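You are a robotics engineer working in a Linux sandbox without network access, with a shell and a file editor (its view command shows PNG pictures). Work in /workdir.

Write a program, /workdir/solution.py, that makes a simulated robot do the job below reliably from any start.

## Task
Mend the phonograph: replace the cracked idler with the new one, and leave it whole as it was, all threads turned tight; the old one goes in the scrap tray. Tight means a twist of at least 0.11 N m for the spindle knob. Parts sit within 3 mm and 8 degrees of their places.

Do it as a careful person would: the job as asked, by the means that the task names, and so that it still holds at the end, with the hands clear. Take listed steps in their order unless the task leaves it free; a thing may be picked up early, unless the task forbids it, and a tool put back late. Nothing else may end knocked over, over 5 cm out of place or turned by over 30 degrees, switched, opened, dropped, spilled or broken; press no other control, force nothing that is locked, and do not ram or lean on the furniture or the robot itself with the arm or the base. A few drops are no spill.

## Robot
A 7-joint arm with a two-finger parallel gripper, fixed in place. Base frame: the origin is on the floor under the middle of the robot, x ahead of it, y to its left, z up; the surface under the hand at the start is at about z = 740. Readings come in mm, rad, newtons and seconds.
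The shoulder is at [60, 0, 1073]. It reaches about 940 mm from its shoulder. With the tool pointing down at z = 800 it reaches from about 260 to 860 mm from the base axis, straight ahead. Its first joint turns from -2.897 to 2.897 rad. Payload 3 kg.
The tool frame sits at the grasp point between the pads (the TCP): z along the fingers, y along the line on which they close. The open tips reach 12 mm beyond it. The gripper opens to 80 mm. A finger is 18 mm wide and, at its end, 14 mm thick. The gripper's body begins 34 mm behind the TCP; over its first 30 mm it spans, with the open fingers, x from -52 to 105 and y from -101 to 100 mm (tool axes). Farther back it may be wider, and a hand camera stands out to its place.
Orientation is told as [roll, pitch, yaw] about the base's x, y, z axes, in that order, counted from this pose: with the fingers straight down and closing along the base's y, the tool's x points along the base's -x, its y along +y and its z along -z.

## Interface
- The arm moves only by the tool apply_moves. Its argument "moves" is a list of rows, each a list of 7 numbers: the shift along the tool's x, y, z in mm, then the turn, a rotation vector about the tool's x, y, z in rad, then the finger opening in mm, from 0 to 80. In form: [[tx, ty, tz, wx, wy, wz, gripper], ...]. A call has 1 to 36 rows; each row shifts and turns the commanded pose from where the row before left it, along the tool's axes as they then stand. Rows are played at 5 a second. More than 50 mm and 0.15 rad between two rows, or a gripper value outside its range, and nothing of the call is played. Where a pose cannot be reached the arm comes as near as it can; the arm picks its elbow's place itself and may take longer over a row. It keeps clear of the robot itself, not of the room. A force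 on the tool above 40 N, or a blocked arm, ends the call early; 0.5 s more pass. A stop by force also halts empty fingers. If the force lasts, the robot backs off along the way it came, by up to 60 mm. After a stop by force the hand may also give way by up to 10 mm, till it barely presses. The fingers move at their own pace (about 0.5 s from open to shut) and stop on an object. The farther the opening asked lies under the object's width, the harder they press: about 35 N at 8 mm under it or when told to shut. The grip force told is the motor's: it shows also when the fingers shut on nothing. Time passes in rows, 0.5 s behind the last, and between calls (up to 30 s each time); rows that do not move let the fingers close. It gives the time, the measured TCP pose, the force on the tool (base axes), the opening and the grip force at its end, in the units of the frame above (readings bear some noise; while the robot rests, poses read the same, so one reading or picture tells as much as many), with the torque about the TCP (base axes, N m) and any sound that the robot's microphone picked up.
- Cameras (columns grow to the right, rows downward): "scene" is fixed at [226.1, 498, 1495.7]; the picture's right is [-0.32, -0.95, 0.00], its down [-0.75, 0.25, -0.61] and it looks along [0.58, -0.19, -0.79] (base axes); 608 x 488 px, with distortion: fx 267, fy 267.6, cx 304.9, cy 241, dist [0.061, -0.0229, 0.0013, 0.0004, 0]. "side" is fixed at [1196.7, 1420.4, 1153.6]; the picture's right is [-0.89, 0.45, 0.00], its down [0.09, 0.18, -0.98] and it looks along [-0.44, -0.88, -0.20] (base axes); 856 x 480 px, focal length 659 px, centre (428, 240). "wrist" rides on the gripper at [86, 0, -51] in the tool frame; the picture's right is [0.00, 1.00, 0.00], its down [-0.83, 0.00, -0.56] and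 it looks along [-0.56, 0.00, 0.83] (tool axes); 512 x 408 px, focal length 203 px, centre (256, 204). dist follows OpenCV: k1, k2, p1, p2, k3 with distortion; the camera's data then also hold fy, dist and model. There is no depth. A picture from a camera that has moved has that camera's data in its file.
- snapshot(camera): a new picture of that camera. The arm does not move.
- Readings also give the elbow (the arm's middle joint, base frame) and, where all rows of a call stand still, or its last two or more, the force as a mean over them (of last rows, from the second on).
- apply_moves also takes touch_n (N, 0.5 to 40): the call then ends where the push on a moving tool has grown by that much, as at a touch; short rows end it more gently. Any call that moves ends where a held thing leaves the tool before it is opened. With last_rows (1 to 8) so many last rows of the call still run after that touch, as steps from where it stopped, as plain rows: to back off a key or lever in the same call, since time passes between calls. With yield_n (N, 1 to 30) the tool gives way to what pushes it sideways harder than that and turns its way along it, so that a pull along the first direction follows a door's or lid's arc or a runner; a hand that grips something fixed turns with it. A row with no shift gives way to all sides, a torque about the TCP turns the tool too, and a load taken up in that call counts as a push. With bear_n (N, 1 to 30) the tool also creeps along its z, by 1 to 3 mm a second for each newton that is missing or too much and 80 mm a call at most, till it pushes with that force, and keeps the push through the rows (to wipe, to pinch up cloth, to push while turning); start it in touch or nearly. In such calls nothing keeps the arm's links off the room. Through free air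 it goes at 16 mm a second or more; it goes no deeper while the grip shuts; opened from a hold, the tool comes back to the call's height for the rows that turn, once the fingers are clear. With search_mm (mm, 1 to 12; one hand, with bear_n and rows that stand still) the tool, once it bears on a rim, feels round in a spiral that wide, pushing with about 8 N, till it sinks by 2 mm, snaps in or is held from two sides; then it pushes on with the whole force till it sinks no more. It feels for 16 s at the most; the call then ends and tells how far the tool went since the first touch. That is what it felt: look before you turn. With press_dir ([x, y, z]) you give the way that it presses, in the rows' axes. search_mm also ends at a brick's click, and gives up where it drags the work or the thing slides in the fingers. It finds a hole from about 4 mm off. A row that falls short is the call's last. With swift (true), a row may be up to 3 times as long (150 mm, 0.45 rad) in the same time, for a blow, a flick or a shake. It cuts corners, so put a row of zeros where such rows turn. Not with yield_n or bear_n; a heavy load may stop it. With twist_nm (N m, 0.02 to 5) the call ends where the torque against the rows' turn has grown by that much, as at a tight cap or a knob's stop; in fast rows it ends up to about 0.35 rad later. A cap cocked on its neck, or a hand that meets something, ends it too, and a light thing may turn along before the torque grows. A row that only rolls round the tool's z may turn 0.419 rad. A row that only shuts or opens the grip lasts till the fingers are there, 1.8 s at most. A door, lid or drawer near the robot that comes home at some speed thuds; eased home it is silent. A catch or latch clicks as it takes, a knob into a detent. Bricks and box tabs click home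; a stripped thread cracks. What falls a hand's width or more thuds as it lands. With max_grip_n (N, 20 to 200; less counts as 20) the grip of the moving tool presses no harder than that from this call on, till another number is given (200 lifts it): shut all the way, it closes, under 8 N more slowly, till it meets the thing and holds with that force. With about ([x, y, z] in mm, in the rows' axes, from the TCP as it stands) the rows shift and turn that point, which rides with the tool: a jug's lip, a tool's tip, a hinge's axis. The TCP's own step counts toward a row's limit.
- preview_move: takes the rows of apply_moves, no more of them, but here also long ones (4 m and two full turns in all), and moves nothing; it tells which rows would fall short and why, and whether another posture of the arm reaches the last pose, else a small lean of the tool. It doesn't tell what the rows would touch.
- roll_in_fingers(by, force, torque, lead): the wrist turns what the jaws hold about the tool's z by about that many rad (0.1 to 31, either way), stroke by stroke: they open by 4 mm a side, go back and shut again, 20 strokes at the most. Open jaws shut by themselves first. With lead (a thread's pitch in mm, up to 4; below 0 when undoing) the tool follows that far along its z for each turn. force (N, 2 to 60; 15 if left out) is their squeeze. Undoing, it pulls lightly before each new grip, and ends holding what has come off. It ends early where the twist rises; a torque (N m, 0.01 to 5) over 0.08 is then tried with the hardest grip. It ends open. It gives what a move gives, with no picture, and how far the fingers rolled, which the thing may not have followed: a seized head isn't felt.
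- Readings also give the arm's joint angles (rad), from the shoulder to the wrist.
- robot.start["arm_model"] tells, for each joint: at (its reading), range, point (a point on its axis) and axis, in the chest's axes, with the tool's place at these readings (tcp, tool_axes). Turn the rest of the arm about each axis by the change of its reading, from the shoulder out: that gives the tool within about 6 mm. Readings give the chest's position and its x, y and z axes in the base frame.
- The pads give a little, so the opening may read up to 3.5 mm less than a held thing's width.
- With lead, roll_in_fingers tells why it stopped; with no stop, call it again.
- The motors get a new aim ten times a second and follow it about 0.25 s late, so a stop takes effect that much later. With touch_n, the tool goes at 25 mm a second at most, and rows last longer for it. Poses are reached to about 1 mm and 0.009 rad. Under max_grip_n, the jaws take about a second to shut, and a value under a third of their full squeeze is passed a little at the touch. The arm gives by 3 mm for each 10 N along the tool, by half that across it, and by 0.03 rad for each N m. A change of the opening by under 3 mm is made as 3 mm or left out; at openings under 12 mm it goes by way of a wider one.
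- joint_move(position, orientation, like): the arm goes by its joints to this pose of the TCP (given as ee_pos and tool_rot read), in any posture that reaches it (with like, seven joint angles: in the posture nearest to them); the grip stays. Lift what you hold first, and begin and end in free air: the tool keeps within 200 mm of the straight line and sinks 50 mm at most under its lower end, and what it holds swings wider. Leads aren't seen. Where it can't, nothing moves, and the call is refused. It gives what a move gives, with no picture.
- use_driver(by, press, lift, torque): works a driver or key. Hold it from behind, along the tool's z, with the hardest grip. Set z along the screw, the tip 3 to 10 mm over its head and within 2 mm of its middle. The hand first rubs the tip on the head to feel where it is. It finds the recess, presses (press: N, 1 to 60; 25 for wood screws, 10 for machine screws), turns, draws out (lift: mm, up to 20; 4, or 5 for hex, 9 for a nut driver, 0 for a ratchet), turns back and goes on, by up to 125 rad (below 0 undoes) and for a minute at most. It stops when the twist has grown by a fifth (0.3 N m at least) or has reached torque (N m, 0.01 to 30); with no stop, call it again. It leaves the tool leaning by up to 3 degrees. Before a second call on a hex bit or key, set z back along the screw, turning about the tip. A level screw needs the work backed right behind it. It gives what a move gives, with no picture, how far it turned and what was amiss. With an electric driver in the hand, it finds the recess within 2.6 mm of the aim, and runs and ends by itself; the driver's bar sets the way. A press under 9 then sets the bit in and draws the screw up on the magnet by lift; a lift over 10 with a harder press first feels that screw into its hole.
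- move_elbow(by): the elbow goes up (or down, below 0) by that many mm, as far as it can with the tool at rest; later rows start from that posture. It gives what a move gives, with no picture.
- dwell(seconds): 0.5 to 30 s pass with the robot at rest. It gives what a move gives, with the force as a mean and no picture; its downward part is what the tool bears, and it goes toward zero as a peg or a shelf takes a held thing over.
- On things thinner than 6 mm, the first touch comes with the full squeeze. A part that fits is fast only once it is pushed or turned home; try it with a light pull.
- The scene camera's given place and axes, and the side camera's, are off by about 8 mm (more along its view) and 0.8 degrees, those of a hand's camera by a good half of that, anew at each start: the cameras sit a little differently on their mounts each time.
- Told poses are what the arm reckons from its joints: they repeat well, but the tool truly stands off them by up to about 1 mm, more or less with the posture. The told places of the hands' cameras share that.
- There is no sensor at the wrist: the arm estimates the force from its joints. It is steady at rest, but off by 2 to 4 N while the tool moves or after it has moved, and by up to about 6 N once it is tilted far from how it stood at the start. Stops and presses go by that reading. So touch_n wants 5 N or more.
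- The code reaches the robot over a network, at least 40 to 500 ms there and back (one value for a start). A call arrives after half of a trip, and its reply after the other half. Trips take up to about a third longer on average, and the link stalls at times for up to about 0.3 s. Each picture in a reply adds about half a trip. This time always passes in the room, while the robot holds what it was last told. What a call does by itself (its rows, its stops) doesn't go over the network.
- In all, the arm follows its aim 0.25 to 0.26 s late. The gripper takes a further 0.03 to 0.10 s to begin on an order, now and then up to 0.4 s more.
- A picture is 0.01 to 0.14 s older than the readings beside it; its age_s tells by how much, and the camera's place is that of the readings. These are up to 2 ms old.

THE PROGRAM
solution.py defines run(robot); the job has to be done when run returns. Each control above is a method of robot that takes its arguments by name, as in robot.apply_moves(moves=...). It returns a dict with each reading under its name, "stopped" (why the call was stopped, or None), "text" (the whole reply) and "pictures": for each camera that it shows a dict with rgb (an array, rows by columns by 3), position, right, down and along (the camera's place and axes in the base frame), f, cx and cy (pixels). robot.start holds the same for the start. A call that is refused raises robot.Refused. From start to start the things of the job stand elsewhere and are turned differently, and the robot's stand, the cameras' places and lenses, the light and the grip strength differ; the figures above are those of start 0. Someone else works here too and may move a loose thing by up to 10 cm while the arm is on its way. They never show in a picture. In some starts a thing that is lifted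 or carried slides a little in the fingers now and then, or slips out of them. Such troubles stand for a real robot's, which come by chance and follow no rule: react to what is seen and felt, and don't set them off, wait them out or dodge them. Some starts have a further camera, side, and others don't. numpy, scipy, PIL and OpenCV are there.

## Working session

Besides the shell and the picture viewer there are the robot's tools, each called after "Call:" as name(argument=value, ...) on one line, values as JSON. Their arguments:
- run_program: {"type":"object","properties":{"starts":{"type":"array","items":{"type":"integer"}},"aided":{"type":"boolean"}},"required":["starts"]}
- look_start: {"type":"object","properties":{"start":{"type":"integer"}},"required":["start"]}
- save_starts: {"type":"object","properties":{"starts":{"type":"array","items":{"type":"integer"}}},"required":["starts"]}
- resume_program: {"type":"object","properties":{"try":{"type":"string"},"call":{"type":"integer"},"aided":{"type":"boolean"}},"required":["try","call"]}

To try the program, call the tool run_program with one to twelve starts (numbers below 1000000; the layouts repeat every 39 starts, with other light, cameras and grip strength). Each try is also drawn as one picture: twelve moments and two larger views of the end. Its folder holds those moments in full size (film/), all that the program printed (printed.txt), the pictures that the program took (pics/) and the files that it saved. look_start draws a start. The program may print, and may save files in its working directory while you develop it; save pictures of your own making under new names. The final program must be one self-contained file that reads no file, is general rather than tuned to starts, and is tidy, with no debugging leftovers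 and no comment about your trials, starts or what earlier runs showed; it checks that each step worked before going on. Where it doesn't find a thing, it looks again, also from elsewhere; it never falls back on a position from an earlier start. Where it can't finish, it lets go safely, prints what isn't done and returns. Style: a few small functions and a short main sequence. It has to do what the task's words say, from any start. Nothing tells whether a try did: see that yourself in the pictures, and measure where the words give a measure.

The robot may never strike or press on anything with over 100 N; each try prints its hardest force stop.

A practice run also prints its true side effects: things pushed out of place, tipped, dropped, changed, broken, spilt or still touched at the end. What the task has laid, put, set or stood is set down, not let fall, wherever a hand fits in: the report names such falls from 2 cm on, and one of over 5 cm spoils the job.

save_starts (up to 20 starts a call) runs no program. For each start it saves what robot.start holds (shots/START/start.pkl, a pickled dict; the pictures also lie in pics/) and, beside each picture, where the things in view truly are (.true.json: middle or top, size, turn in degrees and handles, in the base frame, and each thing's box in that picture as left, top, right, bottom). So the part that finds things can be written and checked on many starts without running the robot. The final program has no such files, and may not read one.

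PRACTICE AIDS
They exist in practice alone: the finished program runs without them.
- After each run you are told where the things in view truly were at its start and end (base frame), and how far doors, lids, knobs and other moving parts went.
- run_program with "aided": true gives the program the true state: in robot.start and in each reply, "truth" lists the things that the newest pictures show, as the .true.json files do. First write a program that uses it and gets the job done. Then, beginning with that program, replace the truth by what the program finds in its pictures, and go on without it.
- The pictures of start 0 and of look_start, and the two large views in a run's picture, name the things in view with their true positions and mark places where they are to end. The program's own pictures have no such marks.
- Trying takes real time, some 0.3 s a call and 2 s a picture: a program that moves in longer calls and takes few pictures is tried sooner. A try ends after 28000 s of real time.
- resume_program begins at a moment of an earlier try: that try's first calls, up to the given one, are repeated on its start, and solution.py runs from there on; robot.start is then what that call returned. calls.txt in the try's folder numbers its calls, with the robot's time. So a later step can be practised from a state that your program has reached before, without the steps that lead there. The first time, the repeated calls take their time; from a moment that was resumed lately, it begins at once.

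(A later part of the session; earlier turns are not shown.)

```bash
cd /workdir && ls && cat build.sh && wc -l src/* && cat src/a_head* src/b_arm* src/c_parts*
```

```text
armgeo.py
build.sh
cal0.py
cam.py
collect.py
crop.py
ed.py
fix0.npy
lg.sh
lib0.py
m0.npy
m_a.png
m_b.png
m_c.png
m_d.png
mont.py
mounts.pkl
pics
runs
shots
solution.py
solution_034.bak
solution_042.bak
src
src_018
src_027
src_031
src_034
src_042
start0
t.py
t1.py
t10.py
t11.py
t12.py
t13.py
t14.py
t2.py
t3.py
t4.py
t5.py
t6.py
t7.py
t8.py
t9.py
tab.py
tr.py
vm.py
vt.py
#!/bin/bash
# build.sh [dev|inject]
cd /workdir
cat src/a_head.py src/b_arm.py src/c_parts.py src/d_view.py src/e_bench.py src/f_job.py > solution.py
if [ "$1" = dev ]; then cat src/dbg.py >> solution.py; printf '\n_run=run\ndef run(robot): _run(Logged(robot))\n' >> solution.py; fi
if [ "$1" = inject ]; then cat src/dbg.py src/inject.py >> solution.py; printf '\n_run=run\ndef run(robot): _run(Dropper(robot))\n' >> solution.py; fi
python -c "import ast;ast.parse(open('solution.py').read())"; wc -l solution.py
   95 src/a_head.py
  150 src/b_arm.py
   57 src/c_parts.py
  139 src/d_view.py
   29 src/dbg.py
  171 src/e_bench.py
  374 src/f_job.py
   17 src/inject.py
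 1032 total
"""Mend the phonograph: swap the cracked idler for the new one and close it up again.

Lengths are in mm, angles in rad, all in the robot's base frame. The place of a
part is the middle of its underside.
"""
from contextlib import suppress
from dataclasses import dataclass, replace

import cv2
import numpy as np
from scipy.ndimage import map_coordinates
from scipy.optimize import least_squares
from scipy.spatial import KDTree
from scipy.spatial.transform import Rotation

UP = np.array([0.0, 0.0, 1.0])
SHOULDER = np.array([60.0, 0.0, 1073.0])
TIPS = 12.0                 # the finger tips stand out this far beyond the TCP
SPARE = 10.0                # the fingers open this much wider than a part
YAW_SPAN = (-2.0, 3.6)      # yaw that the wrist allows, counted from the arm's bearing
EASY_REACH = 695.0          # shoulder to wrist, with the elbow still well up
LEANS = (0.0, 0.05, 0.1, 0.15, 0.2, 0.3, 0.4, 0.55, 0.7)
TABLE_TOP = 740.0           # roughly; the heights that count are felt
LOOKOUT_HEIGHT = 1090.0
LOOKOUTS = ((620, 150), (680, 0), (560, 350))
TRIES = 5


class Trouble(Exception):
    """A step did not work as it should."""


def attitude(yaw, lean):
    """Tilts about the base's x and y, and the yaw. A lean tips the fingers toward the camera's side."""
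    return np.array([-lean * np.sin(yaw), lean * np.cos(yaw), yaw])


def tool_axes(angles):
    """The tool's axes as columns, for an attitude."""
    turn = Rotation.from_rotvec([*angles[:2], 0]) * Rotation.from_euler("z", angles[2])
    return turn.as_matrix() @ np.diag([-1.0, 1.0, -1.0])


def bearing(point):
    return np.arctan2(point[1], point[0] - SHOULDER[0])


def at_height(point, z):
    return np.array([point[0], point[1], z], float)


def apart(a, b):
    """Distance as seen from above."""
    return np.linalg.norm(np.asarray(a)[..., :2] - np.asarray(b)[..., :2], axis=-1)


def circle(radius, height=0.0, count=48):
    turn = np.linspace(0, 2 * np.pi, count, endpoint=False)
    return np.stack([radius * np.cos(turn), radius * np.sin(turn), np.full(count, height)], 1)


def grid(middle, reach, step):
    """Points in a level square round a middle."""
    ticks = np.arange(-reach, reach + step / 2, step)
    return np.stack([*np.meshgrid(ticks, ticks), np.zeros((len(ticks),) * 2)], -1).reshape(-1, 3) + middle


def line(corners):
    """Points along a line through these corners."""
    return np.concatenate([np.linspace(a, b, int(apart(a, b) / 4) + 2) for a, b in zip(corners, corners[1:])])


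@dataclass
class Box:
    """A level rectangle."""
    middle: np.ndarray
    yaw: float
    half: np.ndarray

    @classmethod
    def around(cls, points, z):
        middle, size, degrees = cv2.minAreaRect(points[:, :2].astype(np.float32))
        return cls(at_height(middle, z), np.radians(degrees), np.array(size) / 2)

    def depth(self, points):
        """How far inside the points lie."""
        local = Rotation.from_euler("z", -self.yaw).apply(points - self.middle)
        return (self.half - abs(local[..., :2])).min(-1)

    def outline(self):
        x, y = self.half
        corners = [(-x, -y, 0), (x, -y, 0), (x, y, 0), (-x, y, 0), (-x, -y, 0)]
        return self.middle + Rotation.from_euler("z", self.yaw).apply(line(corners))


# ---------------------------------------------------------------- the arm

class Arm:
    """Moves to absolute poses, keeping track of the commanded one."""

    def __init__(self, robot):
        self.robot = robot
        self.reply = robot.start
        self.opening = min(80.0, self.width)
        self.held = None
        self.aim, self.angles = self.position, self.measured_angles()

    @property
    def position(self):
        return np.array(self.reply["ee_pos"], float)

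    @property
    def width(self):
        return self.reply["grip_width"]

    @property
    def lean(self):
        return np.hypot(*self.angles[:2])

    def measured_angles(self):
        """The attitude, its yaw counted through as the wrist has turned."""
        turn = Rotation.from_euler("xyz", self.reply["tool_rot"])
        yaw = 2 * np.arctan2(*turn.as_quat()[2:])
        wound = bearing(self.position) - self.reply["joint angles"][6]
        yaw += 2 * np.pi * np.round((wound - yaw) / (2 * np.pi))
        return at_height((turn * Rotation.from_euler("z", -yaw)).as_rotvec(), yaw)

    def follow(self, gain=1.0):
        """Draw the commanded pose, as it is kept here, toward the measured one."""
        shift, turn = self.position - self.aim, self.measured_angles() - self.angles
        self.aim = self.aim + shift * np.where(abs(shift) > 2.0, 1.0, gain)
        self.angles = self.angles + turn * np.where(abs(turn) > 0.02, 1.0, gain)

    def play(self, rows, **options):
        """Play rows. True if a touch or a search, as asked for, ended them."""
        self.reply = self.robot.apply_moves(moves=np.array(rows, float).tolist(), **options)
        stop = self.reply["stopped"] or ""
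        if "measured one" in stop:
            self.follow()
        if self.held and ("left the tool" in stop or self.width < self.held.width - 4):
            part, self.held = self.held, None
            raise Trouble(f"the {part.name} slipped out of the fingers")
        if stop and not options:
            self.follow()
            raise Trouble(f"the arm was stopped ({stop})")
        return bool(stop)

    def rows_to(self, goal, angles, step):
        shift, turn = goal - self.aim, angles - self.angles
        count = int(max(1, np.ceil(np.linalg.norm(shift) / step), np.ceil(np.linalg.norm(turn) / 0.13)))
        axes = [tool_axes(self.angles + turn * i / count) for i in range(count + 1)]
        self.aim, self.angles = goal, angles
        return [[*(a.T @ shift / count), *Rotation.from_matrix(a.T @ b).as_rotvec(), self.opening]
                for a, b in zip(axes, axes[1:])]

    def move(self, goal, yaw=None, lean=0.0, opening=None, step=None):
        """Go straight to a pose through free air. Without a yaw, the attitude stays."""
        self.opening = self.opening if opening is None else opening
        angles = self.angles if yaw is None else attitude(yaw, lean)
        for _ in range(2):
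            rows = self.rows_to(np.array(goal, float), angles, step or (25 if self.held else 45))
            for first in range(0, len(rows), 36):
                self.play(rows[first:first + 36])
            self.follow(0.3)
            if np.linalg.norm(self.position - goal) < 2.5:
                return
        raise Trouble("a pose is out of reach")

    def rise(self, z, step=None):
        if self.aim[2] < z - 1:
            self.move(at_height(self.aim, z), step=step)

    def feel(self, z, force=6.0, step=5.0, over=None):
        """Go straight down or up to height z, first lining up over a place. True if a touch came first."""
        rows = [] if over is None else self.rows_to(at_height(over, self.aim[2]), self.angles, step)
        touched = self.play(rows + self.rows_to(at_height(self.aim, z), self.angles, step), touch_n=force)
        if touched:
            self.aim = at_height(self.aim, self.position[2])
        return touched

    def roll(self, by, rise=0.0, **options):
        """Turn the upright hand about its own axis, anticlockwise from above."""
        count = int(max(1, np.ceil(abs(by) / 0.417)))
        self.aim, self.angles = self.aim + rise * UP, self.angles + by * UP
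        return self.play([[0, 0, -rise / count, 0, 0, -by / count, self.opening]] * count, **options)

    def stay(self, rows=1, **options):
        return self.play([[0, 0, 0, 0, 0, 0, self.opening]] * rows, **options)

    def grip(self, opening):
        self.opening = opening
        self.stay()

    def pull(self, by):
        """Draw the hand up. False, and back down, if what it grips holds fast."""
        start, weight = self.aim, self.reply["wrist_force"][2]
        self.play(self.rows_to(start + by * UP, self.angles, 8))
        fast = self.reply["wrist_force"][2] < weight - 11
        if fast:
            self.play(self.rows_to(start, self.angles, 2))
        return not fast

    def press(self, force):
        """Press straight down with this force. True if something snapped home."""
        self.feel(self.aim[2] - 28, force, step=1)
        return "snap" in self.reply["text"]

    def search(self):
        """Bear down lightly and feel round for a hole."""
        self.stay(3, bear_n=10, search_mm=4, press_dir=(-tool_axes(self.angles)[2]).tolist())
        self.follow()

    def tighten(self, by, torque, pitch):
        """Turn what is between the fingers clockwise. True once the torque is reached."""
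        self.reply = self.robot.roll_in_fingers(by=by, torque=torque, lead=pitch, force=30)
        self.opening = self.width
        self.follow()
        return "torque asked" in self.reply["text"]

    def raise_elbow(self):
        self.reply = self.robot.move_elbow(by=100)


def wrist_of(tcp, axes):
    """Where the wrist joint is for a pose of the tool."""
    outward = np.array([np.cos(bearing(tcp)), np.sin(bearing(tcp)), -0.5])
    outward -= (outward @ axes[:, 2]) * axes[:, 2]
    return tcp - 207 * axes[:, 2] - 88 * outward / np.linalg.norm(outward)


def hand_clearance(tcp, axes, opening, obstacles):
    """The gap between the hand and the nearest obstacle; obstacles are points on tops."""
    inner = opening / 2
    boxes = np.array([[-9, 9, inner, inner + 14, TIPS],         # x from, to, |y| from, to, z of the underside
                      [-9, 9, inner, inner + 20, -3],
                      [-10, 10, inner, inner + 26, -11],
                      [-24, 24, 0, 102, -34],
                      [-52, 0, 0, 19, -46],
                      [0, 105, 0, 20, -47]])[:, :, None]
    x, y, z = ((obstacles - tcp) @ axes).T
    gaps = np.array([np.maximum(boxes[:, 0] - x, x - boxes[:, 1]),
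                     np.maximum(boxes[:, 2] - abs(y), abs(y) - boxes[:, 3]), z - boxes[:, 4]])
    return (np.linalg.norm(np.maximum(gaps, 0), axis=0) + np.minimum(gaps.max(0), 0)).min(initial=np.inf)


# ---------------------------------------------------------------- the parts

@dataclass(frozen=True)
class Rim:
    """A round edge of a part, across which a colour cue changes by about `contrast` (inside minus outside)."""
    radius: float
    low: float
    high: float
    cue: str
    contrast: float
    margin: float = 3.0
    either_way: bool = False


@dataclass(frozen=True)
class Part:
    name: str
    rims: tuple             # the first one is used for measuring
    tops: tuple             # radius and height of its steps, the widest first
    width: float = 0.0      # what the grip reads on it
    hold: float = 0.0       # finger tips above its underside
    seat: tuple = (0, 0, 0)  # its place in the phonograph
    shaft: float = 0.0      # how far its shaft stands out above the seat
    slack: float = 0.0      # up to this height above the seat it has found the shaft

    @property
    def radius(self):
        return self.tops[0][0]

    @property
    def height(self):
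        return self.tops[-1][1]


# Places in the phonograph count from where the spindle meets the deck; y runs toward the tone arm.
KNOB = Part("spindle knob", (Rim(13.2, 16, 16, "light", 0.25),), ((14, 16),), 27.0, 4.5, (0, 0, 47.4), 9.6, 7.9)
PLATTER = Part("platter", (Rim(83.5, 30.5, 30.5, "light", -0.4, 6), Rim(19, 43, 43, "light", 0.5, 7)),
               ((87.5, 30.5), (19, 43)), 37.6, 33.0, (0, 0, 4), 53, 6)
CAP = Part("idler cap", (Rim(6.6, 0, 10, "red", 0.3),), ((7.5, 10),), 14.0, 1.0, (42, 42, 13.7), 6.7, 4.8)
OLD_IDLER = Part("cracked idler", (Rim(14.8, 9, 9, "light", -0.25), Rim(22, 0, 9, "red", 0.1, either_way=True)),
                 ((22, 9),), 42.3, 1.5, (42, 42, 4), 16.2, 6)
NEW_IDLER = replace(OLD_IDLER, name="new idler", rims=(Rim(14.9, 9, 9, "light", 0.6), Rim(22, 0, 9, "light", -0.3)))
PARTS = (KNOB, PLATTER, CAP, OLD_IDLER, NEW_IDLER)
BEARING = Part("spindle's bearing", (Rim(11.2, 0, 4, "warm", 0.5), Rim(11.2, 0, 4, "light", -0.2)), ((11, 4),))

CASE_MIDDLE, CASE_HALF, CASE_BORDER = np.array([5.0, 40.0, 0.0]), np.array([110.0, 145.0]), 8.0
FITTINGS = np.concatenate([circle(4, 57, 8), circle(3, 20, 8) + [42, 42, 0], circle(3, 12, 8) + [17, 52, 0],
                           circle(10, 46, 16) + [-62, 141, 0],
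                           line([(-92, 136, 42), (60, 130, 42), (92, 110, 42), (98, 130, 42), (45, 146, 42),
                                 (-92, 146, 42)])])
BOARD, TABLE, TRAY_FLOOR, TRAY_RIM = -40.0, -49.0, -36.0, -16.0     # heights from the deck
TRAY_HALF = np.array([45.0, 55.0])
PITCH, THREAD = 1.0, 6.3                                            # the knob's thread and its length
STROKE_RISE = PITCH * (YAW_SPAN[1] - YAW_SPAN[0]) / (2 * np.pi)
TIGHT = 0.2                                                         # N m, well over the 0.11 asked for
```

```bash
cd /workdir && cat src/d_view* src/e_bench*
```

```text
# ---------------------------------------------------------------- seeing

class View:
    """A picture of the hand camera. `mount` corrects the camera's told place and axes."""

    def __init__(self, picture, tcp, axes, opening, mount):
        self.picture, self.tcp, self.axes, self.opening = picture, tcp, axes, opening
        r, g, b = cv2.split(cv2.GaussianBlur(picture["rgb"].astype(np.float32), (0, 0), 0.7))
        self.cues = {"light": np.log((r + g) / 2 + 8), "red": (r - g) / (r + g + 20), "warm": (r - b) / (r + b + 20)}
        self.middle = np.array([picture["cx"], picture["cy"]]) - 0.5
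        self.remount(mount)

    def remount(self, mount):
        told = Rotation.from_matrix(np.array([self.picture[k] for k in ("right", "down", "along")], float).T)
        self.eye = np.array(self.picture["position"]) + told.apply(mount[:3])
        self.frame = (told * Rotation.from_rotvec(mount[3:])).as_matrix()

    def pixels(self, points):
        local = (points - self.eye) @ self.frame
        return local[..., :2] / np.maximum(local[..., 2:], 1.0) * self.picture["f"] + self.middle

    def on_plane(self, pixels, z):
        rays = np.insert((pixels - self.middle) / self.picture["f"], 2, 1.0, axis=-1) @ self.frame.T
        return self.eye + rays * ((z - self.eye[2]) / rays[..., 2])[..., None]

    def shows(self, points):
        """Which points lie in the picture and are not behind the hand."""
        size = np.array(self.picture["rgb"].shape[1::-1])
        seen = (abs(self.pixels(points) - size / 2) < size / 2 - 3).all(-1)
        eye, local = (self.eye - self.tcp) @ self.axes, (points - self.tcp) @ self.axes
        for face in (9, -9):
            share = (eye[0] - face) / np.maximum(eye[0] - local[..., :1], 1e-6)
            _, y, z = np.moveaxis(eye + (local - eye) * share, -1, 0)
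            depth = abs(y) - self.opening / 2
            finger = (z < TIPS + 2) & (depth > -2) & (depth < np.interp(z, [-20, -3], [29, 16]))
            seen &= (share[..., 0] > 1) | ~(finger | (z < -25))
        return seen

    def read(self, cue, points):
        """The cue at these points; NaN where they are not seen."""
        values = map_coordinates(self.cues[cue], np.moveaxis(self.pixels(points), -1, 0)[::-1], order=1)
        return np.where(self.shows(points), values, np.nan)

    def outline(self, rim, places, count):
        """Points on a rim's outline for each place, and the outward directions there. A tilt may follow each place."""
        places, tilts = places[:, None, :3], places[:, 3:]
        axes = Rotation.from_rotvec(tilts).as_matrix().swapaxes(1, 2) if tilts.size else np.eye(3)[None]
        outward = circle(1.0, 0.0, count) @ axes
        facing = outward @ (self.eye - places).swapaxes(1, 2) > rim.radius
        return places + rim.radius * outward + np.where(facing, rim.low, rim.high) * axes[:, 2:], outward

    def match(self, rims, places):
        """How well the rims show at each place: 1 or more is a good match."""
        scores = np.full(len(places), np.inf)
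        for rim in rims:
            alive = np.flatnonzero(scores > 0.2)
            for batch in np.array_split(alive, len(alive) // 8000 + 1) if len(alive) else []:
                points, outward = self.outline(rim, places[batch], 20)
                across = rim.margin * outward
                step = self.read(rim.cue, points - across) - self.read(rim.cue, points + across)
                step, seen = abs(step) if rim.either_way else step, np.isfinite(step).sum(1)
                weaker = np.take_along_axis(np.sort(step / rim.contrast), np.outer(seen, [1, 2]) // 5, axis=1)
                scores[batch] = np.minimum(scores[batch], np.where(seen > 12, weaker.mean(1), 0))
        return scores

    def edge(self, rim, place, reach):
        """The pixels of the innermost clear edge within `reach` of the rim, and the rim's heights there."""
        points, outward = self.outline(rim, place[None], 90)
        across = np.linspace(-reach, reach, 41)
        lines = points[0][:, None] + outward[0][:, None] * across[:, None]
        slope = cv2.GaussianBlur(-np.gradient(self.read(rim.cue, lines), across, axis=1) / rim.contrast, (7, 1), 1.5)
        inner, least = slope[:, 1:-1], np.maximum(0.1, 0.5 * slope.max(1))[:, None]
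        peaks = (inner >= slope[:, :-2]) & (inner > slope[:, 2:]) & (inner > least)
        found = lines[np.arange(len(lines)), peaks.argmax(1) + 1][peaks.any(1)]
        return self.pixels(found), found[:, 2] - place[2]

    def measure(self, part, place):
        """Fit the part's first rim near a place. None if it does not fit."""
        rim, radius = part.rims[0], part.rims[0].radius
        for reach in (rim.margin, 2.0):
            pixels, heights = self.edge(replace(rim, radius=radius), place, reach)
            if len(pixels) < 30:
                return None
            points = self.on_plane(pixels, place[2] + heights)
            fit = least_squares(lambda v: np.append(apart(points, v) - v[2], v[2] - rim.radius),
                                [*place[:2], rim.radius], loss="cauchy", f_scale=0.3)
            place, radius = at_height(fit.x, place[2]), fit.x[2]
        return place if (abs(fit.fun) < 0.8).sum() > 25 and abs(radius - rim.radius) < 1.2 + 0.02 * rim.radius else None

    def search(self, part, places):
        """The one of these places at which the part shows best. None if it shows at none."""
        places = places[self.shows(places + part.rims[0].high * UP)]
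        scores = self.match(part.rims, places)
        return places[scores.argmax()] if scores.max(initial=0) > 0.6 else None

    def find(self, part, places):
        place = self.search(part, places)
        return None if place is None else self.measure(part, place)


def find_askew(part, views, middle):
    """The place and axis of a part that lies anyhow round a middle, by a narrowing search. None if a view lacks it."""
    rng = np.random.default_rng(0)
    poses = np.append(middle, [0, 0, 0]) + rng.normal(size=(100000, 6)) * [90, 90, 25, 0.3, 0.3, 0]
    for spread in (12, 8, 6, 4, 3, 2, 1.5, 1, 0.7):
        rims = [replace(rim, margin=min(rim.margin, spread + 1)) for rim in part.rims]
        scores = sum(np.tanh(view.match([rim], poses).clip(0)) for view in views for rim in rims)
        best = poses[scores.argsort()[-int(15 * spread):]]
        poses = rng.choice(best, 10000) + rng.normal(size=(10000, 6)) * spread * [0.7, 0.7, 0.7, 0.02, 0.02, 0]
        poses[:len(best)] = best
    pose = np.median(best, axis=0)
    if min(view.match(rims, pose[None])[0] for view in views) < 0.5:
        return None
    return pose[:3], Rotation.from_rotvec(pose[3:]).apply(UP)


def calibrate(views, platter):
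    """Fit the camera's mount and the platter's place to the mat's edge, seen from several sides."""
    rim, spread = PLATTER.rims[0], np.array([4, 4, 4, 0.01, 0.01, 0.01])
    values = np.array([0, 0, 0, 0, 0, 0, *platter[:2], rim.radius])
    near = np.concatenate([grid(platter + dz * UP, 21, 3) for dz in range(-16, 17, 4)])
    places = [near[view.match([replace(rim, margin=3.5)], near).argmax()] for view in views]

    def misfit(values):
        for view in views:
            view.remount(values[:6])
        gaps = [apart(view.on_plane(pixels, platter[2] + heights), values[6:8]) - values[8]
                for view, (pixels, heights) in zip(views, edges)]
        return np.concatenate([*gaps, 0.5 * values[:6] / spread, 3 * (values[8:] - rim.radius)])

    for reach in (7.0, 5.0, 3.0, 2.0):
        edges = [view.edge(rim, place, reach) for view, place in zip(views, places)]
        fit = least_squares(misfit, values, loss="soft_l1", f_scale=0.3, x_scale=[*spread, 1, 1, 1])
        values, places = fit.x, [at_height(fit.x[6:], platter[2])] * len(views)
    if (abs(misfit(values)) < 0.6).sum() < 45 * len(views):
        raise Trouble("the pictures of the platter do not agree")
    return values[:6], places[0]


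def find_case_yaw(view, origin, yaws):
    """The turn about the spindle at which the light deck best fits inside its darker border."""
    outlines = [Box(CASE_MIDDLE, 0.0, CASE_HALF - CASE_BORDER + grow).outline() for grow in (-4, -1.5, 1.5, 4)]

    def contrast(yaw):
        turn = Rotation.from_euler("z", yaw)
        return np.dot([1, 2, -2, -1], [np.nanmean(view.read("light", origin + turn.apply(ring))) for ring in outlines])

    return max(yaws, key=contrast)


def find_board(view, case):
    """The board that the case stands on, and the points within it where something else shows."""
    points = grid(case.middle + BOARD * UP, 500, 5)
    colours = np.stack([view.read(cue, points) for cue in ("red", "warm", "light")], 1)
    outside = -case.depth(points)
    colours -= np.nanmedian(colours[(outside > 15) & (outside < 90)], axis=0)
    bare = ((colours > [-0.04, -0.07, -0.8]) & (colours < [0.04, 0.07, 0.4])).all(1)
    side = int(np.sqrt(len(points)))
    mask = (bare | (outside < 30)).reshape(side, side).astype(np.uint8)
    labels = cv2.connectedComponents(cv2.morphologyEx(mask, cv2.MORPH_OPEN, np.ones((5, 5))))[1].ravel()
    board = Box.around(points[bare & (outside > 60) & (labels == labels[len(points) // 2])], points[0, 2])
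    return board, points[~bare & (outside > 30) & (board.depth(points) > 15)]


def find_tray(view, board):
    """The rim of the red tray, if it shows whole."""
    rim = board.middle[2] - BOARD + TRAY_RIM
    blobs = cv2.findContours((view.cues["red"] > 0.35).astype(np.uint8), cv2.RETR_EXTERNAL, cv2.CHAIN_APPROX_SIMPLE)[0]
    for blob in sorted(blobs, key=cv2.contourArea, reverse=True)[:5]:
        hulls = [view.on_plane(cv2.convexHull(blob)[:, 0], z)[:, :2].astype(np.float32) for z in (rim, board.middle[2])]
        area, shared = cv2.intersectConvexConvex(*hulls)
        tray = Box.around(shared[:, 0], rim) if area > 0 else None
        if tray and abs(np.sort(tray.half) - TRAY_HALF).max() < 7 and board.depth(tray.middle) > -150:
            return tray
    return None


# ---------------------------------------------------------------- the bench

class Bench:
    """Where things are, as far as they have been seen, and where the hand fits among them."""

    def __init__(self, view, platter):
        self.places, self.tray = {}, None
        self.note_case(view, platter - PLATTER.seat, np.arange(-np.pi, np.pi, 0.008))
        self.places = {part: self.seats[part] for part in (KNOB, PLATTER, CAP, OLD_IDLER)}
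        self.board, self.clutter = find_board(view, self.case)
        self.near_edge = self.board.outline()[:, 0].min()       # tall things stand beyond this edge

    def note_case(self, view, origin, yaws):
        """Put the case round this foot of the spindle; what is mounted goes with it."""
        mounted = list(filter(self.mounted, self.places))
        yaw = find_case_yaw(view, origin, yaws)
        turn = Rotation.from_euler("z", yaw)
        self.origin, self.case = origin, Box(origin + turn.apply(CASE_MIDDLE), yaw, CASE_HALF)
        self.fittings = np.concatenate([origin + turn.apply(FITTINGS), self.case.outline()])
        self.seats = {part: origin + turn.apply(part.seat) for part in PARTS}
        self.places.update({part: self.seats[part] for part in mounted})

    def spot_case(self, view):
        """The case is light and may slide: follow it by its platter or, with that off, by the spindle's bearing."""
        mark = PLATTER if self.mounted(PLATTER) else BEARING
        expected = self.origin + mark.seat
        for reach in (12, 130) if view.shows(expected + circle(mark.radius)).mean() > 0.7 else ():
            place = view.find(mark, grid(expected, reach, mark.rims[0].margin * 2 / 3))
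            if place is not None:
                return self.note_case(view, place - mark.seat, self.case.yaw + np.arange(-1, 1, 0.005) * reach / 200)

    def spot(self, part, view, reach):
        """Note where a view shows a part: on its shaft, or lying within reach of the hand. False if it does not."""
        seat = self.seats[part]
        place = view.find(part, np.linspace(seat, seat + THREAD * UP, 4) if part is KNOB else grid(seat, 3, 1.5))
        if place is None:
            place = view.find(part, self.resting_places(part, view.tcp, reach))
        if place is None:
            return False
        self.places[part] = place
        if self.mounted(part) and part in (OLD_IDLER, NEW_IDLER):
            self.seats.update({other: at_height(place, self.seats[other][2]) for other in (NEW_IDLER, CAP)})
        return True

    def spot_tray(self, view):
        tray = find_tray(view, self.board)
        self.tray = tray or self.tray
        return tray is not None

    @property
    def tray_floor(self):
        return self.tray.middle + (TRAY_FLOOR - TRAY_RIM) * UP

    def mounted(self, part):
        place, seat = self.places.get(part), self.seats[part]
        return place is not None and apart(place, seat) < 4 and place[2] > seat[2] - 1

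    def obstacles(self, but=None):
        """Points on the tops of all things."""
        tops = [circle(share * radius, height) + place for part, place in self.places.items() if part is not but
                for radius, height in part.tops for share in (1.0, 0.6)]
        return np.concatenate([self.fittings, *tops] + ([self.tray.outline()] if self.tray else []))

    def resting_places(self, part, middle, reach):
        """The places round a middle where a part could lie."""
        points = grid(middle, reach, part.rims[0].margin * 2 / 3)
        heights = np.where(self.board.depth(points) > 0, BOARD, TABLE)
        heights[self.case.depth(points) > 0] = 0.0
        if self.tray:
            heights[self.tray.depth(points) > 0] = TRAY_FLOOR
        points[:, 2] = self.case.middle[2] + heights
        if part is not PLATTER and PLATTER in self.places:
            platter = self.places[PLATTER]
            points[apart(points, platter) < PLATTER.radius, 2] = platter[2] + PLATTER.tops[0][1]
        return points[apart(points, self.seats[part]) > part.radius + 2]

    def free_spot(self, part):
        """A clear spot near a part's seat: on the deck for the small inner parts, else on the board."""
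        floor = self.board if part in (KNOB, PLATTER) else self.case
        spots = grid(floor.middle, floor.half.max(), 5)
        spots = spots[(floor.depth(spots) > 40) & ((self.case.depth(spots) > 0) == (floor is self.case))]
        gaps = KDTree(np.concatenate([self.obstacles(but=part), self.clutter])[:, :2]).query(spots[:, :2])[0]
        faults = [2 * (max(part.radius + 22, 62) - gaps), part.radius + 10 - floor.depth(spots),
                  apart(spots, SHOULDER) - 750, self.near_edge + 110 - spots[:, 0]]
        cost = apart(spots, self.seats[part]) + 5 * np.maximum(faults, 0).sum(0)
        if gaps[cost.argmin()] < part.radius + 10:
            raise Trouble(f"there is no room to put the {part.name} down")
        return spots[cost.argmin()]

    def passing_height(self, start, goal, held, lean):
        """The height at which the hand and its load pass over everything between two places."""
        obstacles = self.obstacles()
        gaps = KDTree(line([start, goal])[:, :2]).query(obstacles[:, :2])[0]
        below, wide = (held.hold + 2 * lean * held.radius, max(70, held.radius + 15)) if held else (0, 70)
        floor = self.board.middle[2]
        under_fingers, under_body = (obstacles[gaps < reach, 2].max(initial=floor) for reach in (wide, 125))
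        return max(under_fingers + TIPS + below + 40 * lean, under_body - 32 + 105 * lean) + 12

    def perch(self, place):
        """A place high above the bench, near the given one, where the upright hand is at ease."""
        x, y, _ = SHOULDER + (place - SHOULDER) * min(1.0, 760 / apart(place, SHOULDER))
        return np.array([max(x, self.near_edge + 110), y, self.case.middle[2] + 130])

    def best_yaw(self, part, place, lean, shunned=(), upright=UP):
        """The cost, TCP and yaw of the best way to hold a part at a place with this lean; upright is the part's axis."""
        obstacles = self.obstacles(but=part)
        distances = apart(obstacles, place)
        obstacles = obstacles[(distances > part.radius) & (distances < 160) & (obstacles[:, 2] > place[2] + 1)]
        usual = bearing(self.seats[PLATTER])
        options = []
        for yaw in np.unique(np.clip(usual + np.arange(-3, 5, 0.1), *(bearing(place) + np.array(YAW_SPAN)))):
            axes = tool_axes(attitude(yaw, lean))
            _, skew, square = upright @ axes
            slant = np.arccos(np.clip(-square, 0.1, 1.0))
            tcp = place + (part.hold + 3) * upright - axes[:, 2] * (TIPS + (9 * np.sin(slant) - 3) / np.cos(slant))
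            wrist = wrist_of(tcp, axes)
            rearmost = min(wrist[0], tcp[0] + 105 * axes[0, 0], tcp[0] - 102 * abs(axes[0, 1]))
            faults = [9 - hand_clearance(tcp, axes, part.width + SPARE, obstacles),
                      0.4 * (np.linalg.norm(wrist - SHOULDER) - EASY_REACH),
                      0.2 * (self.near_edge - rearmost), 60 * abs(skew)]
            cost = (np.maximum(faults, 0) ** 2).sum() + 4 * (slant > 0.01) + 10 * slant + abs(yaw - usual)
            options.append((cost + sum(30 for other in shunned if abs(yaw - other) < 0.25), tcp, yaw))
        return min(options, key=lambda option: option[0])

    def hand_pose(self, part, place, leans, shunned, for_seat=False, upright=UP):
        """The best TCP, yaw and lean for a part at a place; for_seat wants a lean that also suits its seat."""
        options = []
        for lean in leans:
            cost, tcp, yaw = self.best_yaw(part, place, lean, shunned, upright)
            options.append((cost + (self.best_yaw(part, self.seats[part], lean)[0] if for_seat else 0), tcp, yaw, lean))
        return min(options, key=lambda option: option[0])[1:]
```

```bash
cd /workdir && cat src/f_job* src/inject.py
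```

```text
# ---------------------------------------------------------------- looking and handling

class Hands:
    """Finds, takes and puts down parts."""

    def __init__(self, robot):
        self.arm = Arm(robot)
        self.mount = np.zeros(6)
        self.bench = None
        self.bad_yaws = []
        self.lean = 0.0                     # with which the held part was taken
        self.mishap = self.arm.position     # where something last went wrong

    def look(self):
        arm = self.arm
        picture = arm.robot.snapshot(camera="wrist")["pictures"]["wrist"]
        return View(picture, arm.position, tool_axes(arm.measured_angles()), arm.width, self.mount)

    def lookouts(self, first):
        """Views from above a place, and then from all over the board."""
        bench = self.bench
        others = sorted((bench.board.middle + [0, y, 0] for y in (-260, 0, 260)), key=lambda p: apart(p, first))
        for place in map(bench.perch, [first, *others]):
            for turn in (0.0, np.pi):
                self.travel(place, bearing(place) + turn)
                yield self.look()

    def seek(self, part, first):
        """Look for a part, from two sides at a time. The two agree on its place only if it lies flat."""
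        bench, views = self.bench, self.lookouts(first)
        bench.places.pop(part, None)
        for pair in zip(views, views):
            places = [bench.places[part] for view in pair if bench.spot(part, view, 230)]
            flat = len(places) == 2 and apart(*places) < 4
            askew = None if flat else find_askew(part, pair, at_height(self.arm.aim, bench.origin[2]))
            if askew:
                return self.rescue(part, *askew)
            if places:
                return
        raise Trouble(f"the {part.name} is not to be seen")

    def rescue(self, part, place, upright):
        """Take a part that lies askew, with the hand leaning to match, and stand it on a flat place."""
        self.bench.places[part] = place
        tcp, yaw, lean = self.bench.hand_pose(part, place, LEANS, self.bad_yaws, upright=upright)
        self.travel(tcp + 30 * UP, yaw, lean, part.width + SPARE)
        self.grip(part, tcp)
        self.lean = max(0.0, np.arcsin(upright @ tool_axes(self.arm.angles)[:, 0]))
        self.lift(part)
        self.park(part)

    def seek_tray(self, first):
        if not any(self.bench.spot_tray(view) for view in self.lookouts(first)):
            raise Trouble("the scrap tray is not to be seen")

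    def inspect(self, part):
        """Look at the part that should be under the hand, and seek it if it is not."""
        view = self.look()
        if self.bench.mounted(part):
            self.bench.spot_case(view)
        if not self.bench.spot(part, view, 120):
            self.seek(part, self.bench.places[part])

    def pass_over(self, goal, yaw, lean=0.0, opening=None):
        """Go over everything to above a goal."""
        arm = self.arm
        height = max(goal[2], self.bench.passing_height(arm.aim, goal, arm.held, max(lean, arm.lean)))
        arm.rise(height, step=10 if arm.held else None)
        turned = abs(yaw - arm.angles[2]) > 1.0
        arm.move(at_height(goal, height), yaw, lean, opening)
        if turned:
            arm.raise_elbow()

    def travel(self, goal, yaw, lean=0.0, opening=None):
        self.pass_over(goal, yaw, lean, opening)
        if self.lower(goal) > 3:
            self.bad_yaws.append(yaw)
            raise Trouble("something is in the hand's way")

    def lower(self, goal, beyond=0.0, step=5.0):
        """Down to a goal or a little beyond, by feel where anything is near. Returns how far above it that ends."""
        arm, z = self.arm, goal[2] - beyond
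        free = max(z, self.bench.passing_height(goal, goal, arm.held, arm.lean))
        if arm.aim[2] > free + 5:
            arm.move(at_height(goal, free))
        if arm.aim[2] > z + 0.5:
            arm.follow(0.6)
            if arm.feel(z, step=step, over=goal) and arm.aim[2] > goal[2] + 3:
                arm.feel(z, step=step)      # the force reading is rough: an early touch is tried twice
        return arm.position[2] - goal[2]

    def touch_top(self, top):
        """The height of a thing's top, felt with the shut fingers."""
        self.arm.move(top + (TIPS + 10) * UP, opening=0)
        if not self.arm.feel(top[2] + TIPS - 15, step=2.5):
            raise Trouble("nothing was felt where the knob should be")
        height = self.arm.position[2] - TIPS
        self.arm.rise(height + TIPS + 10)
        return height

    def approach(self, part):
        """Come over a part, ready to take it, and look again, since it may have been moved. Returns the TCP for it."""
        arm, bench = self.arm, self.bench
        if part not in bench.places or self.bad_yaws and not bench.mounted(part):
            self.seek(part, bench.places.get(part, self.mishap))
        for _ in range(5):
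            place = bench.places[part]
            tcp, yaw, self.lean = bench.hand_pose(part, place, LEANS, self.bad_yaws, for_seat=part is not KNOB)
            self.travel(tcp + 30 * UP, yaw, self.lean, part.width + SPARE)
            self.inspect(part)
            if np.linalg.norm(bench.places[part] - place) < 5:
                if arm.aim[2] > tcp[2] + 35:        # it showed only from a lookout
                    self.travel(tcp + 30 * UP, yaw, self.lean)
                return tcp + bench.places[part] - place
        raise Trouble(f"the {part.name} keeps moving")

    def grip(self, part, tcp):
        arm = self.arm
        self.lower(tcp + 12 * UP)
        if self.lower(tcp) > 2.5:
            self.bad_yaws.append(arm.angles[2])
            raise Trouble(f"the fingers did not get round the {part.name}")
        arm.grip(0)
        if abs(arm.width - part.width) > 3:
            raise Trouble(f"the fingers did not close on the {part.name}")

    def lift(self, part):
        """Lift the gripped part clear of what it was on."""
        arm = self.arm
        clear = arm.aim[2] + 10 + (part.shaft if self.bench.mounted(part) else 0)
        if not arm.pull(16):
            raise Trouble(f"the {part.name} does not come off")
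        del self.bench.places[part]
        arm.held = part
        arm.rise(clear, step=6)

    def release(self, place):
        part, self.arm.held = self.arm.held, None
        self.bench.places[part] = place
        self.arm.grip(part.width + SPARE)

    def set_down(self, place, leans):
        """Stand the held part on a flat place and let go."""
        arm = self.arm
        tcp, yaw, lean = self.bench.hand_pose(arm.held, place, leans, self.bad_yaws)
        self.pass_over(tcp, yaw, lean)
        if not -6 < self.lower(tcp, beyond=9) < 12:
            self.bad_yaws.append(yaw)
            self.bench.clutter = np.append(self.bench.clutter, [place], axis=0)
            raise Trouble(f"the {arm.held.name} did not come to stand")
        self.release(place)

    def park(self, part):
        self.set_down(self.bench.free_spot(part), [self.lean])

    def slip_on(self, part):
        """Bring the held part over its shaft and let it down as far as it goes lightly."""
        arm, bench = self.arm, self.bench
        tcp, yaw, lean = bench.hand_pose(part, bench.seats[part], [self.lean], self.bad_yaws)
        self.travel(tcp + (part.shaft + 6) * UP, yaw, lean)
        height, most = self.lower(tcp, beyond=6, step=3), part.slack
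        if height > most:
            arm.search()
            height, most = self.lower(at_height(arm.aim, tcp[2]), beyond=6, step=3), min(most + 4, height - 2.5)
        if not -3 < height <= most:
            raise Trouble(f"the {part.name} does not go on its shaft")

    def confirm(self, part):
        """Back off and see that a part is on its shaft."""
        self.arm.rise(self.arm.aim[2] + 35)
        self.inspect(part)
        if not self.bench.mounted(part):
            raise Trouble(f"the {part.name} is not in its place")

    def let_go(self):
        """Put down whatever is held and get the hand clear."""
        arm = self.arm
        for _ in range(3):
            with suppress(Trouble):
                if arm.held:
                    self.park(arm.held)
        arm.held = None
        with suppress(Trouble):
            if arm.opening < arm.width - 1:
                arm.grip(min(80.0, arm.width + SPARE))
            perch = self.bench.perch(arm.aim) if self.bench else at_height(arm.aim, LOOKOUT_HEIGHT)
            arm.rise(perch[2])
            arm.move(perch, arm.angles[2])


# ---------------------------------------------------------------- the steps

def find_platter(hands):
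    """A view of the whole table, and the rough place of the platter in it."""
    arm = hands.arm
    arm.rise(LOOKOUT_HEIGHT)
    for x, y in LOOKOUTS:
        if arm.feel(LOOKOUT_HEIGHT, force=15, step=40, over=(x, y)):
            arm.follow()
            continue
        arm.move(arm.aim, 0.0, opening=80)
        view = hands.look()
        place = view.search(PLATTER, grid([x + 30, y, TABLE_TOP - TABLE + PLATTER.seat[2]], 320, 4))
        if place is not None:
            return view, place
    raise Trouble("the phonograph is not to be seen")


def survey(hands):
    """Find the phonograph, true the camera on its platter, and find the tray and the new idler."""
    arm = hands.arm
    overview, platter = find_platter(hands)
    arm.move(platter + 180 * UP, bearing(platter) + 1.5)
    views = [overview, hands.look()]
    arm.move(platter + 95 * UP)
    for turn in (3.1, 1.4, -0.3, -1.9):
        arm.roll(bearing(platter) + turn - arm.angles[2])
        views.append(hands.look())
    platter = calibrate(views, platter)[1]
    knob_top = platter + (KNOB.seat[2] + KNOB.height - PLATTER.seat[2]) * UP
    platter[2] += hands.touch_top(knob_top) - knob_top[2]
    hands.mount, platter = calibrate(views, platter)
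    bench = hands.bench = Bench(overview, platter)
    beside = bench.case.middle + [0, 230, 0]
    if not bench.spot_tray(overview):
        hands.seek_tray(beside)
    if not bench.spot(NEW_IDLER, overview, 400):
        hands.seek(NEW_IDLER, beside)


def turn_knob(hands, z, way, opening=0.0, **options):
    """One stroke of the wrist from grip height z, following the thread; way 1 undoes, -1 does up."""
    arm, axis = hands.arm, hands.bench.seats[KNOB]
    start, end = (bearing(axis) + np.array(YAW_SPAN))[::way]
    arm.grip(KNOB.width + SPARE)
    arm.follow(0.3)
    arm.roll(start - arm.angles[2])
    if hands.lower(at_height(axis, z)) > 2.5:
        raise Trouble("the fingers did not get round the knob")
    arm.follow(0.3)
    arm.move(at_height(axis, z), start)
    arm.grip(opening)
    arm.roll(end - start, rise=way * STROKE_RISE, **options)


def unscrew(hands):
    """Turn the knob until a light pull lifts it."""
    arm, seat = hands.arm, hands.bench.seats[KNOB]
    low, top = seat[2] + KNOB.hold + TIPS, seat + KNOB.height * UP
    hands.lean = 0.0
    hands.pass_over(top + (TIPS + 20) * UP, bearing(seat) + YAW_SPAN[0])
    undone = max(0.0, hands.touch_top(top + THREAD * UP) - top[2])
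    for z in low + np.arange(undone, THREAD + 4, STROKE_RISE):
        turn_knob(hands, z, 1)
        if z > low + THREAD - 1.5 * STROKE_RISE and not arm.feel(z + 7, step=1.5):
            return
    raise Trouble("the knob does not come off its thread")


def take(hands, part):
    tcp = hands.approach(part)
    if part is KNOB and hands.bench.mounted(KNOB):
        unscrew(hands)
    else:
        hands.grip(part, tcp)
    hands.lift(part)


def put_aside(hands, part):
    take(hands, part)
    hands.park(part)


def scrap(hands, part):
    arm, bench = hands.arm, hands.bench
    take(hands, part)
    hands.pass_over(*bench.hand_pose(part, bench.tray_floor, LEANS, hands.bad_yaws))
    if not bench.spot_tray(hands.look()):
        hands.seek_tray(bench.tray.middle)
    hands.set_down(bench.tray_floor, LEANS)
    arm.rise(arm.aim[2] + 70)
    bench.spot_tray(hands.look())
    hands.inspect(part)
    if bench.tray.depth(bench.places[part]) < 15:
        raise Trouble(f"the {part.name} is not in the tray")


def put_on(hands, part):
    take(hands, part)
    hands.slip_on(part)
    hands.release(hands.bench.seats[part])
    hands.confirm(part)


def press_on(hands, part):
    """Put the cap on its post and press it home: lightly while it is held, harder with the shut fingers on top."""
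    arm, bench = hands.arm, hands.bench
    if bench.mounted(part):
        hands.approach(part)
    if not bench.mounted(part):
        take(hands, part)
        hands.slip_on(part)
        snapped = arm.press(18)
        hands.release(bench.seats[part])
        hands.confirm(part)
        if snapped:
            return
    top = bench.seats[part] + part.height * UP
    hands.touch_top(top)
    arm.feel(top[2], step=2.5)
    snapped = arm.press(33)
    arm.rise(top[2] + TIPS + 15)
    if not snapped and hands.touch_top(top) > top[2] + 1.2:
        raise Trouble("the cap does not snap home")


def screw_on(hands, part):
    """Start the knob on its thread, run it down with a light grip, and turn it tight."""
    arm, bench = hands.arm, hands.bench
    low = bench.seats[part][2] + part.hold + TIPS
    take(hands, part)
    if hands.lean:
        raise Trouble("the knob has to be taken with the hand upright")
    hands.slip_on(part)
    arm.roll(bearing(arm.aim) + YAW_SPAN[0] - arm.angles[2], bear_n=5)
    hands.release(bench.seats[part])
    hands.confirm(part)
    turn_knob(hands, low + THREAD, -1, bear_n=5)
    for z in np.arange(low + THREAD - STROKE_RISE, low + STROKE_RISE / 2, -STROKE_RISE):
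        turn_knob(hands, z, -1, opening=part.width - 2)
    arm.grip(part.width + SPARE)
    arm.roll(2.7)
    arm.move(at_height(bench.seats[part], low), arm.angles[2])
    tight = any(arm.tighten(6.0, TIGHT, PITCH) for _ in range(4))
    arm.rise(low + 25)
    top = bench.seats[part] + part.height * UP
    if abs(hands.touch_top(top) - top[2]) > 1.5 or not tight:
        raise Trouble("the knob is not screwed down tight")


def persist(hands, step, *parts):
    """Do a step; where it goes wrong, get clear and begin it anew."""
    hands.bad_yaws.clear()
    for attempt in range(1, TRIES + 1):
        try:
            if attempt > 1 and hands.bench:
                hands.bench.spot_case(next(hands.lookouts(hands.bench.origin)))
            return step(hands, *parts)
        except (Trouble, hands.arm.robot.Refused) as trouble:
            print(f"{trouble}; " + ("trying again" if attempt < TRIES else "giving up"))
            hands.mishap = hands.arm.position
            hands.let_go()
    raise Trouble


def run(robot):
    hands = Hands(robot)
    steps = [("find the phonograph, the tray and the new idler", survey),
             ("unscrew the knob", put_aside, KNOB),
             ("lift off the platter", put_aside, PLATTER),
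             ("pull off the cap", put_aside, CAP),
             ("put the cracked idler in the scrap tray", scrap, OLD_IDLER),
             ("fit the new idler", put_on, NEW_IDLER),
             ("press the cap home", press_on, CAP),
             ("put the platter back", put_on, PLATTER),
             ("screw the knob on tight", screw_on, KNOB)]
    for index, (_, *step) in enumerate(steps):
        try:
            persist(hands, *step)
        except Trouble:
            print("Not done: " + "; ".join(name for name, *_ in steps[index:]) + ".")
            return
    hands.let_go()
    print("The phonograph is mended.")
# ---- development only: let parts go in mid carry, to exercise the recovery
class Dropper(Logged):
    def __init__(s, robot):
        super().__init__(robot); s.rng=np.random.default_rng(int(abs(robot.start['pictures']['wrist']['rgb'].astype(int).sum())%10**6)); s.count=0
    def apply_moves(s, **kw):
        import sys
        arm=sys._getframe(1).f_locals['self']; rows=kw['moves']; call=Logged.__getattr__(s,'apply_moves')
        if arm.held and len(kw)==1 and len(rows)>=3 and s.count<3 and s.rng.random()<0.012*len(rows):
            k=int(s.rng.integers(0,len(rows)-1)); s.count+=1; w=arm.held.width
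            rows=[list(r) for r in rows[:k+2]]
            for r in rows[k:]: r[6]=w+6
            r=call(moves=rows+[[0,0,0,0,0,0,w+6]]); r=dict(call(moves=[[0,0,0,0,0,0,0]]))
            t=[t for t in s.r.snapshot(camera='wrist')['truth']+s.r.snapshot(camera='scene')['truth'] if arm.held.name in t['name']]; s.n+=2
            _print('DROP',arm.held.name,r['ee_pos'],{k:v for k,v in t[0].items() if k not in('name','box','size','handles')} if t else None)
            r['stopped']='the held thing left the tool; the commanded pose is now the measured one'
            return r
        return call(**kw)
```

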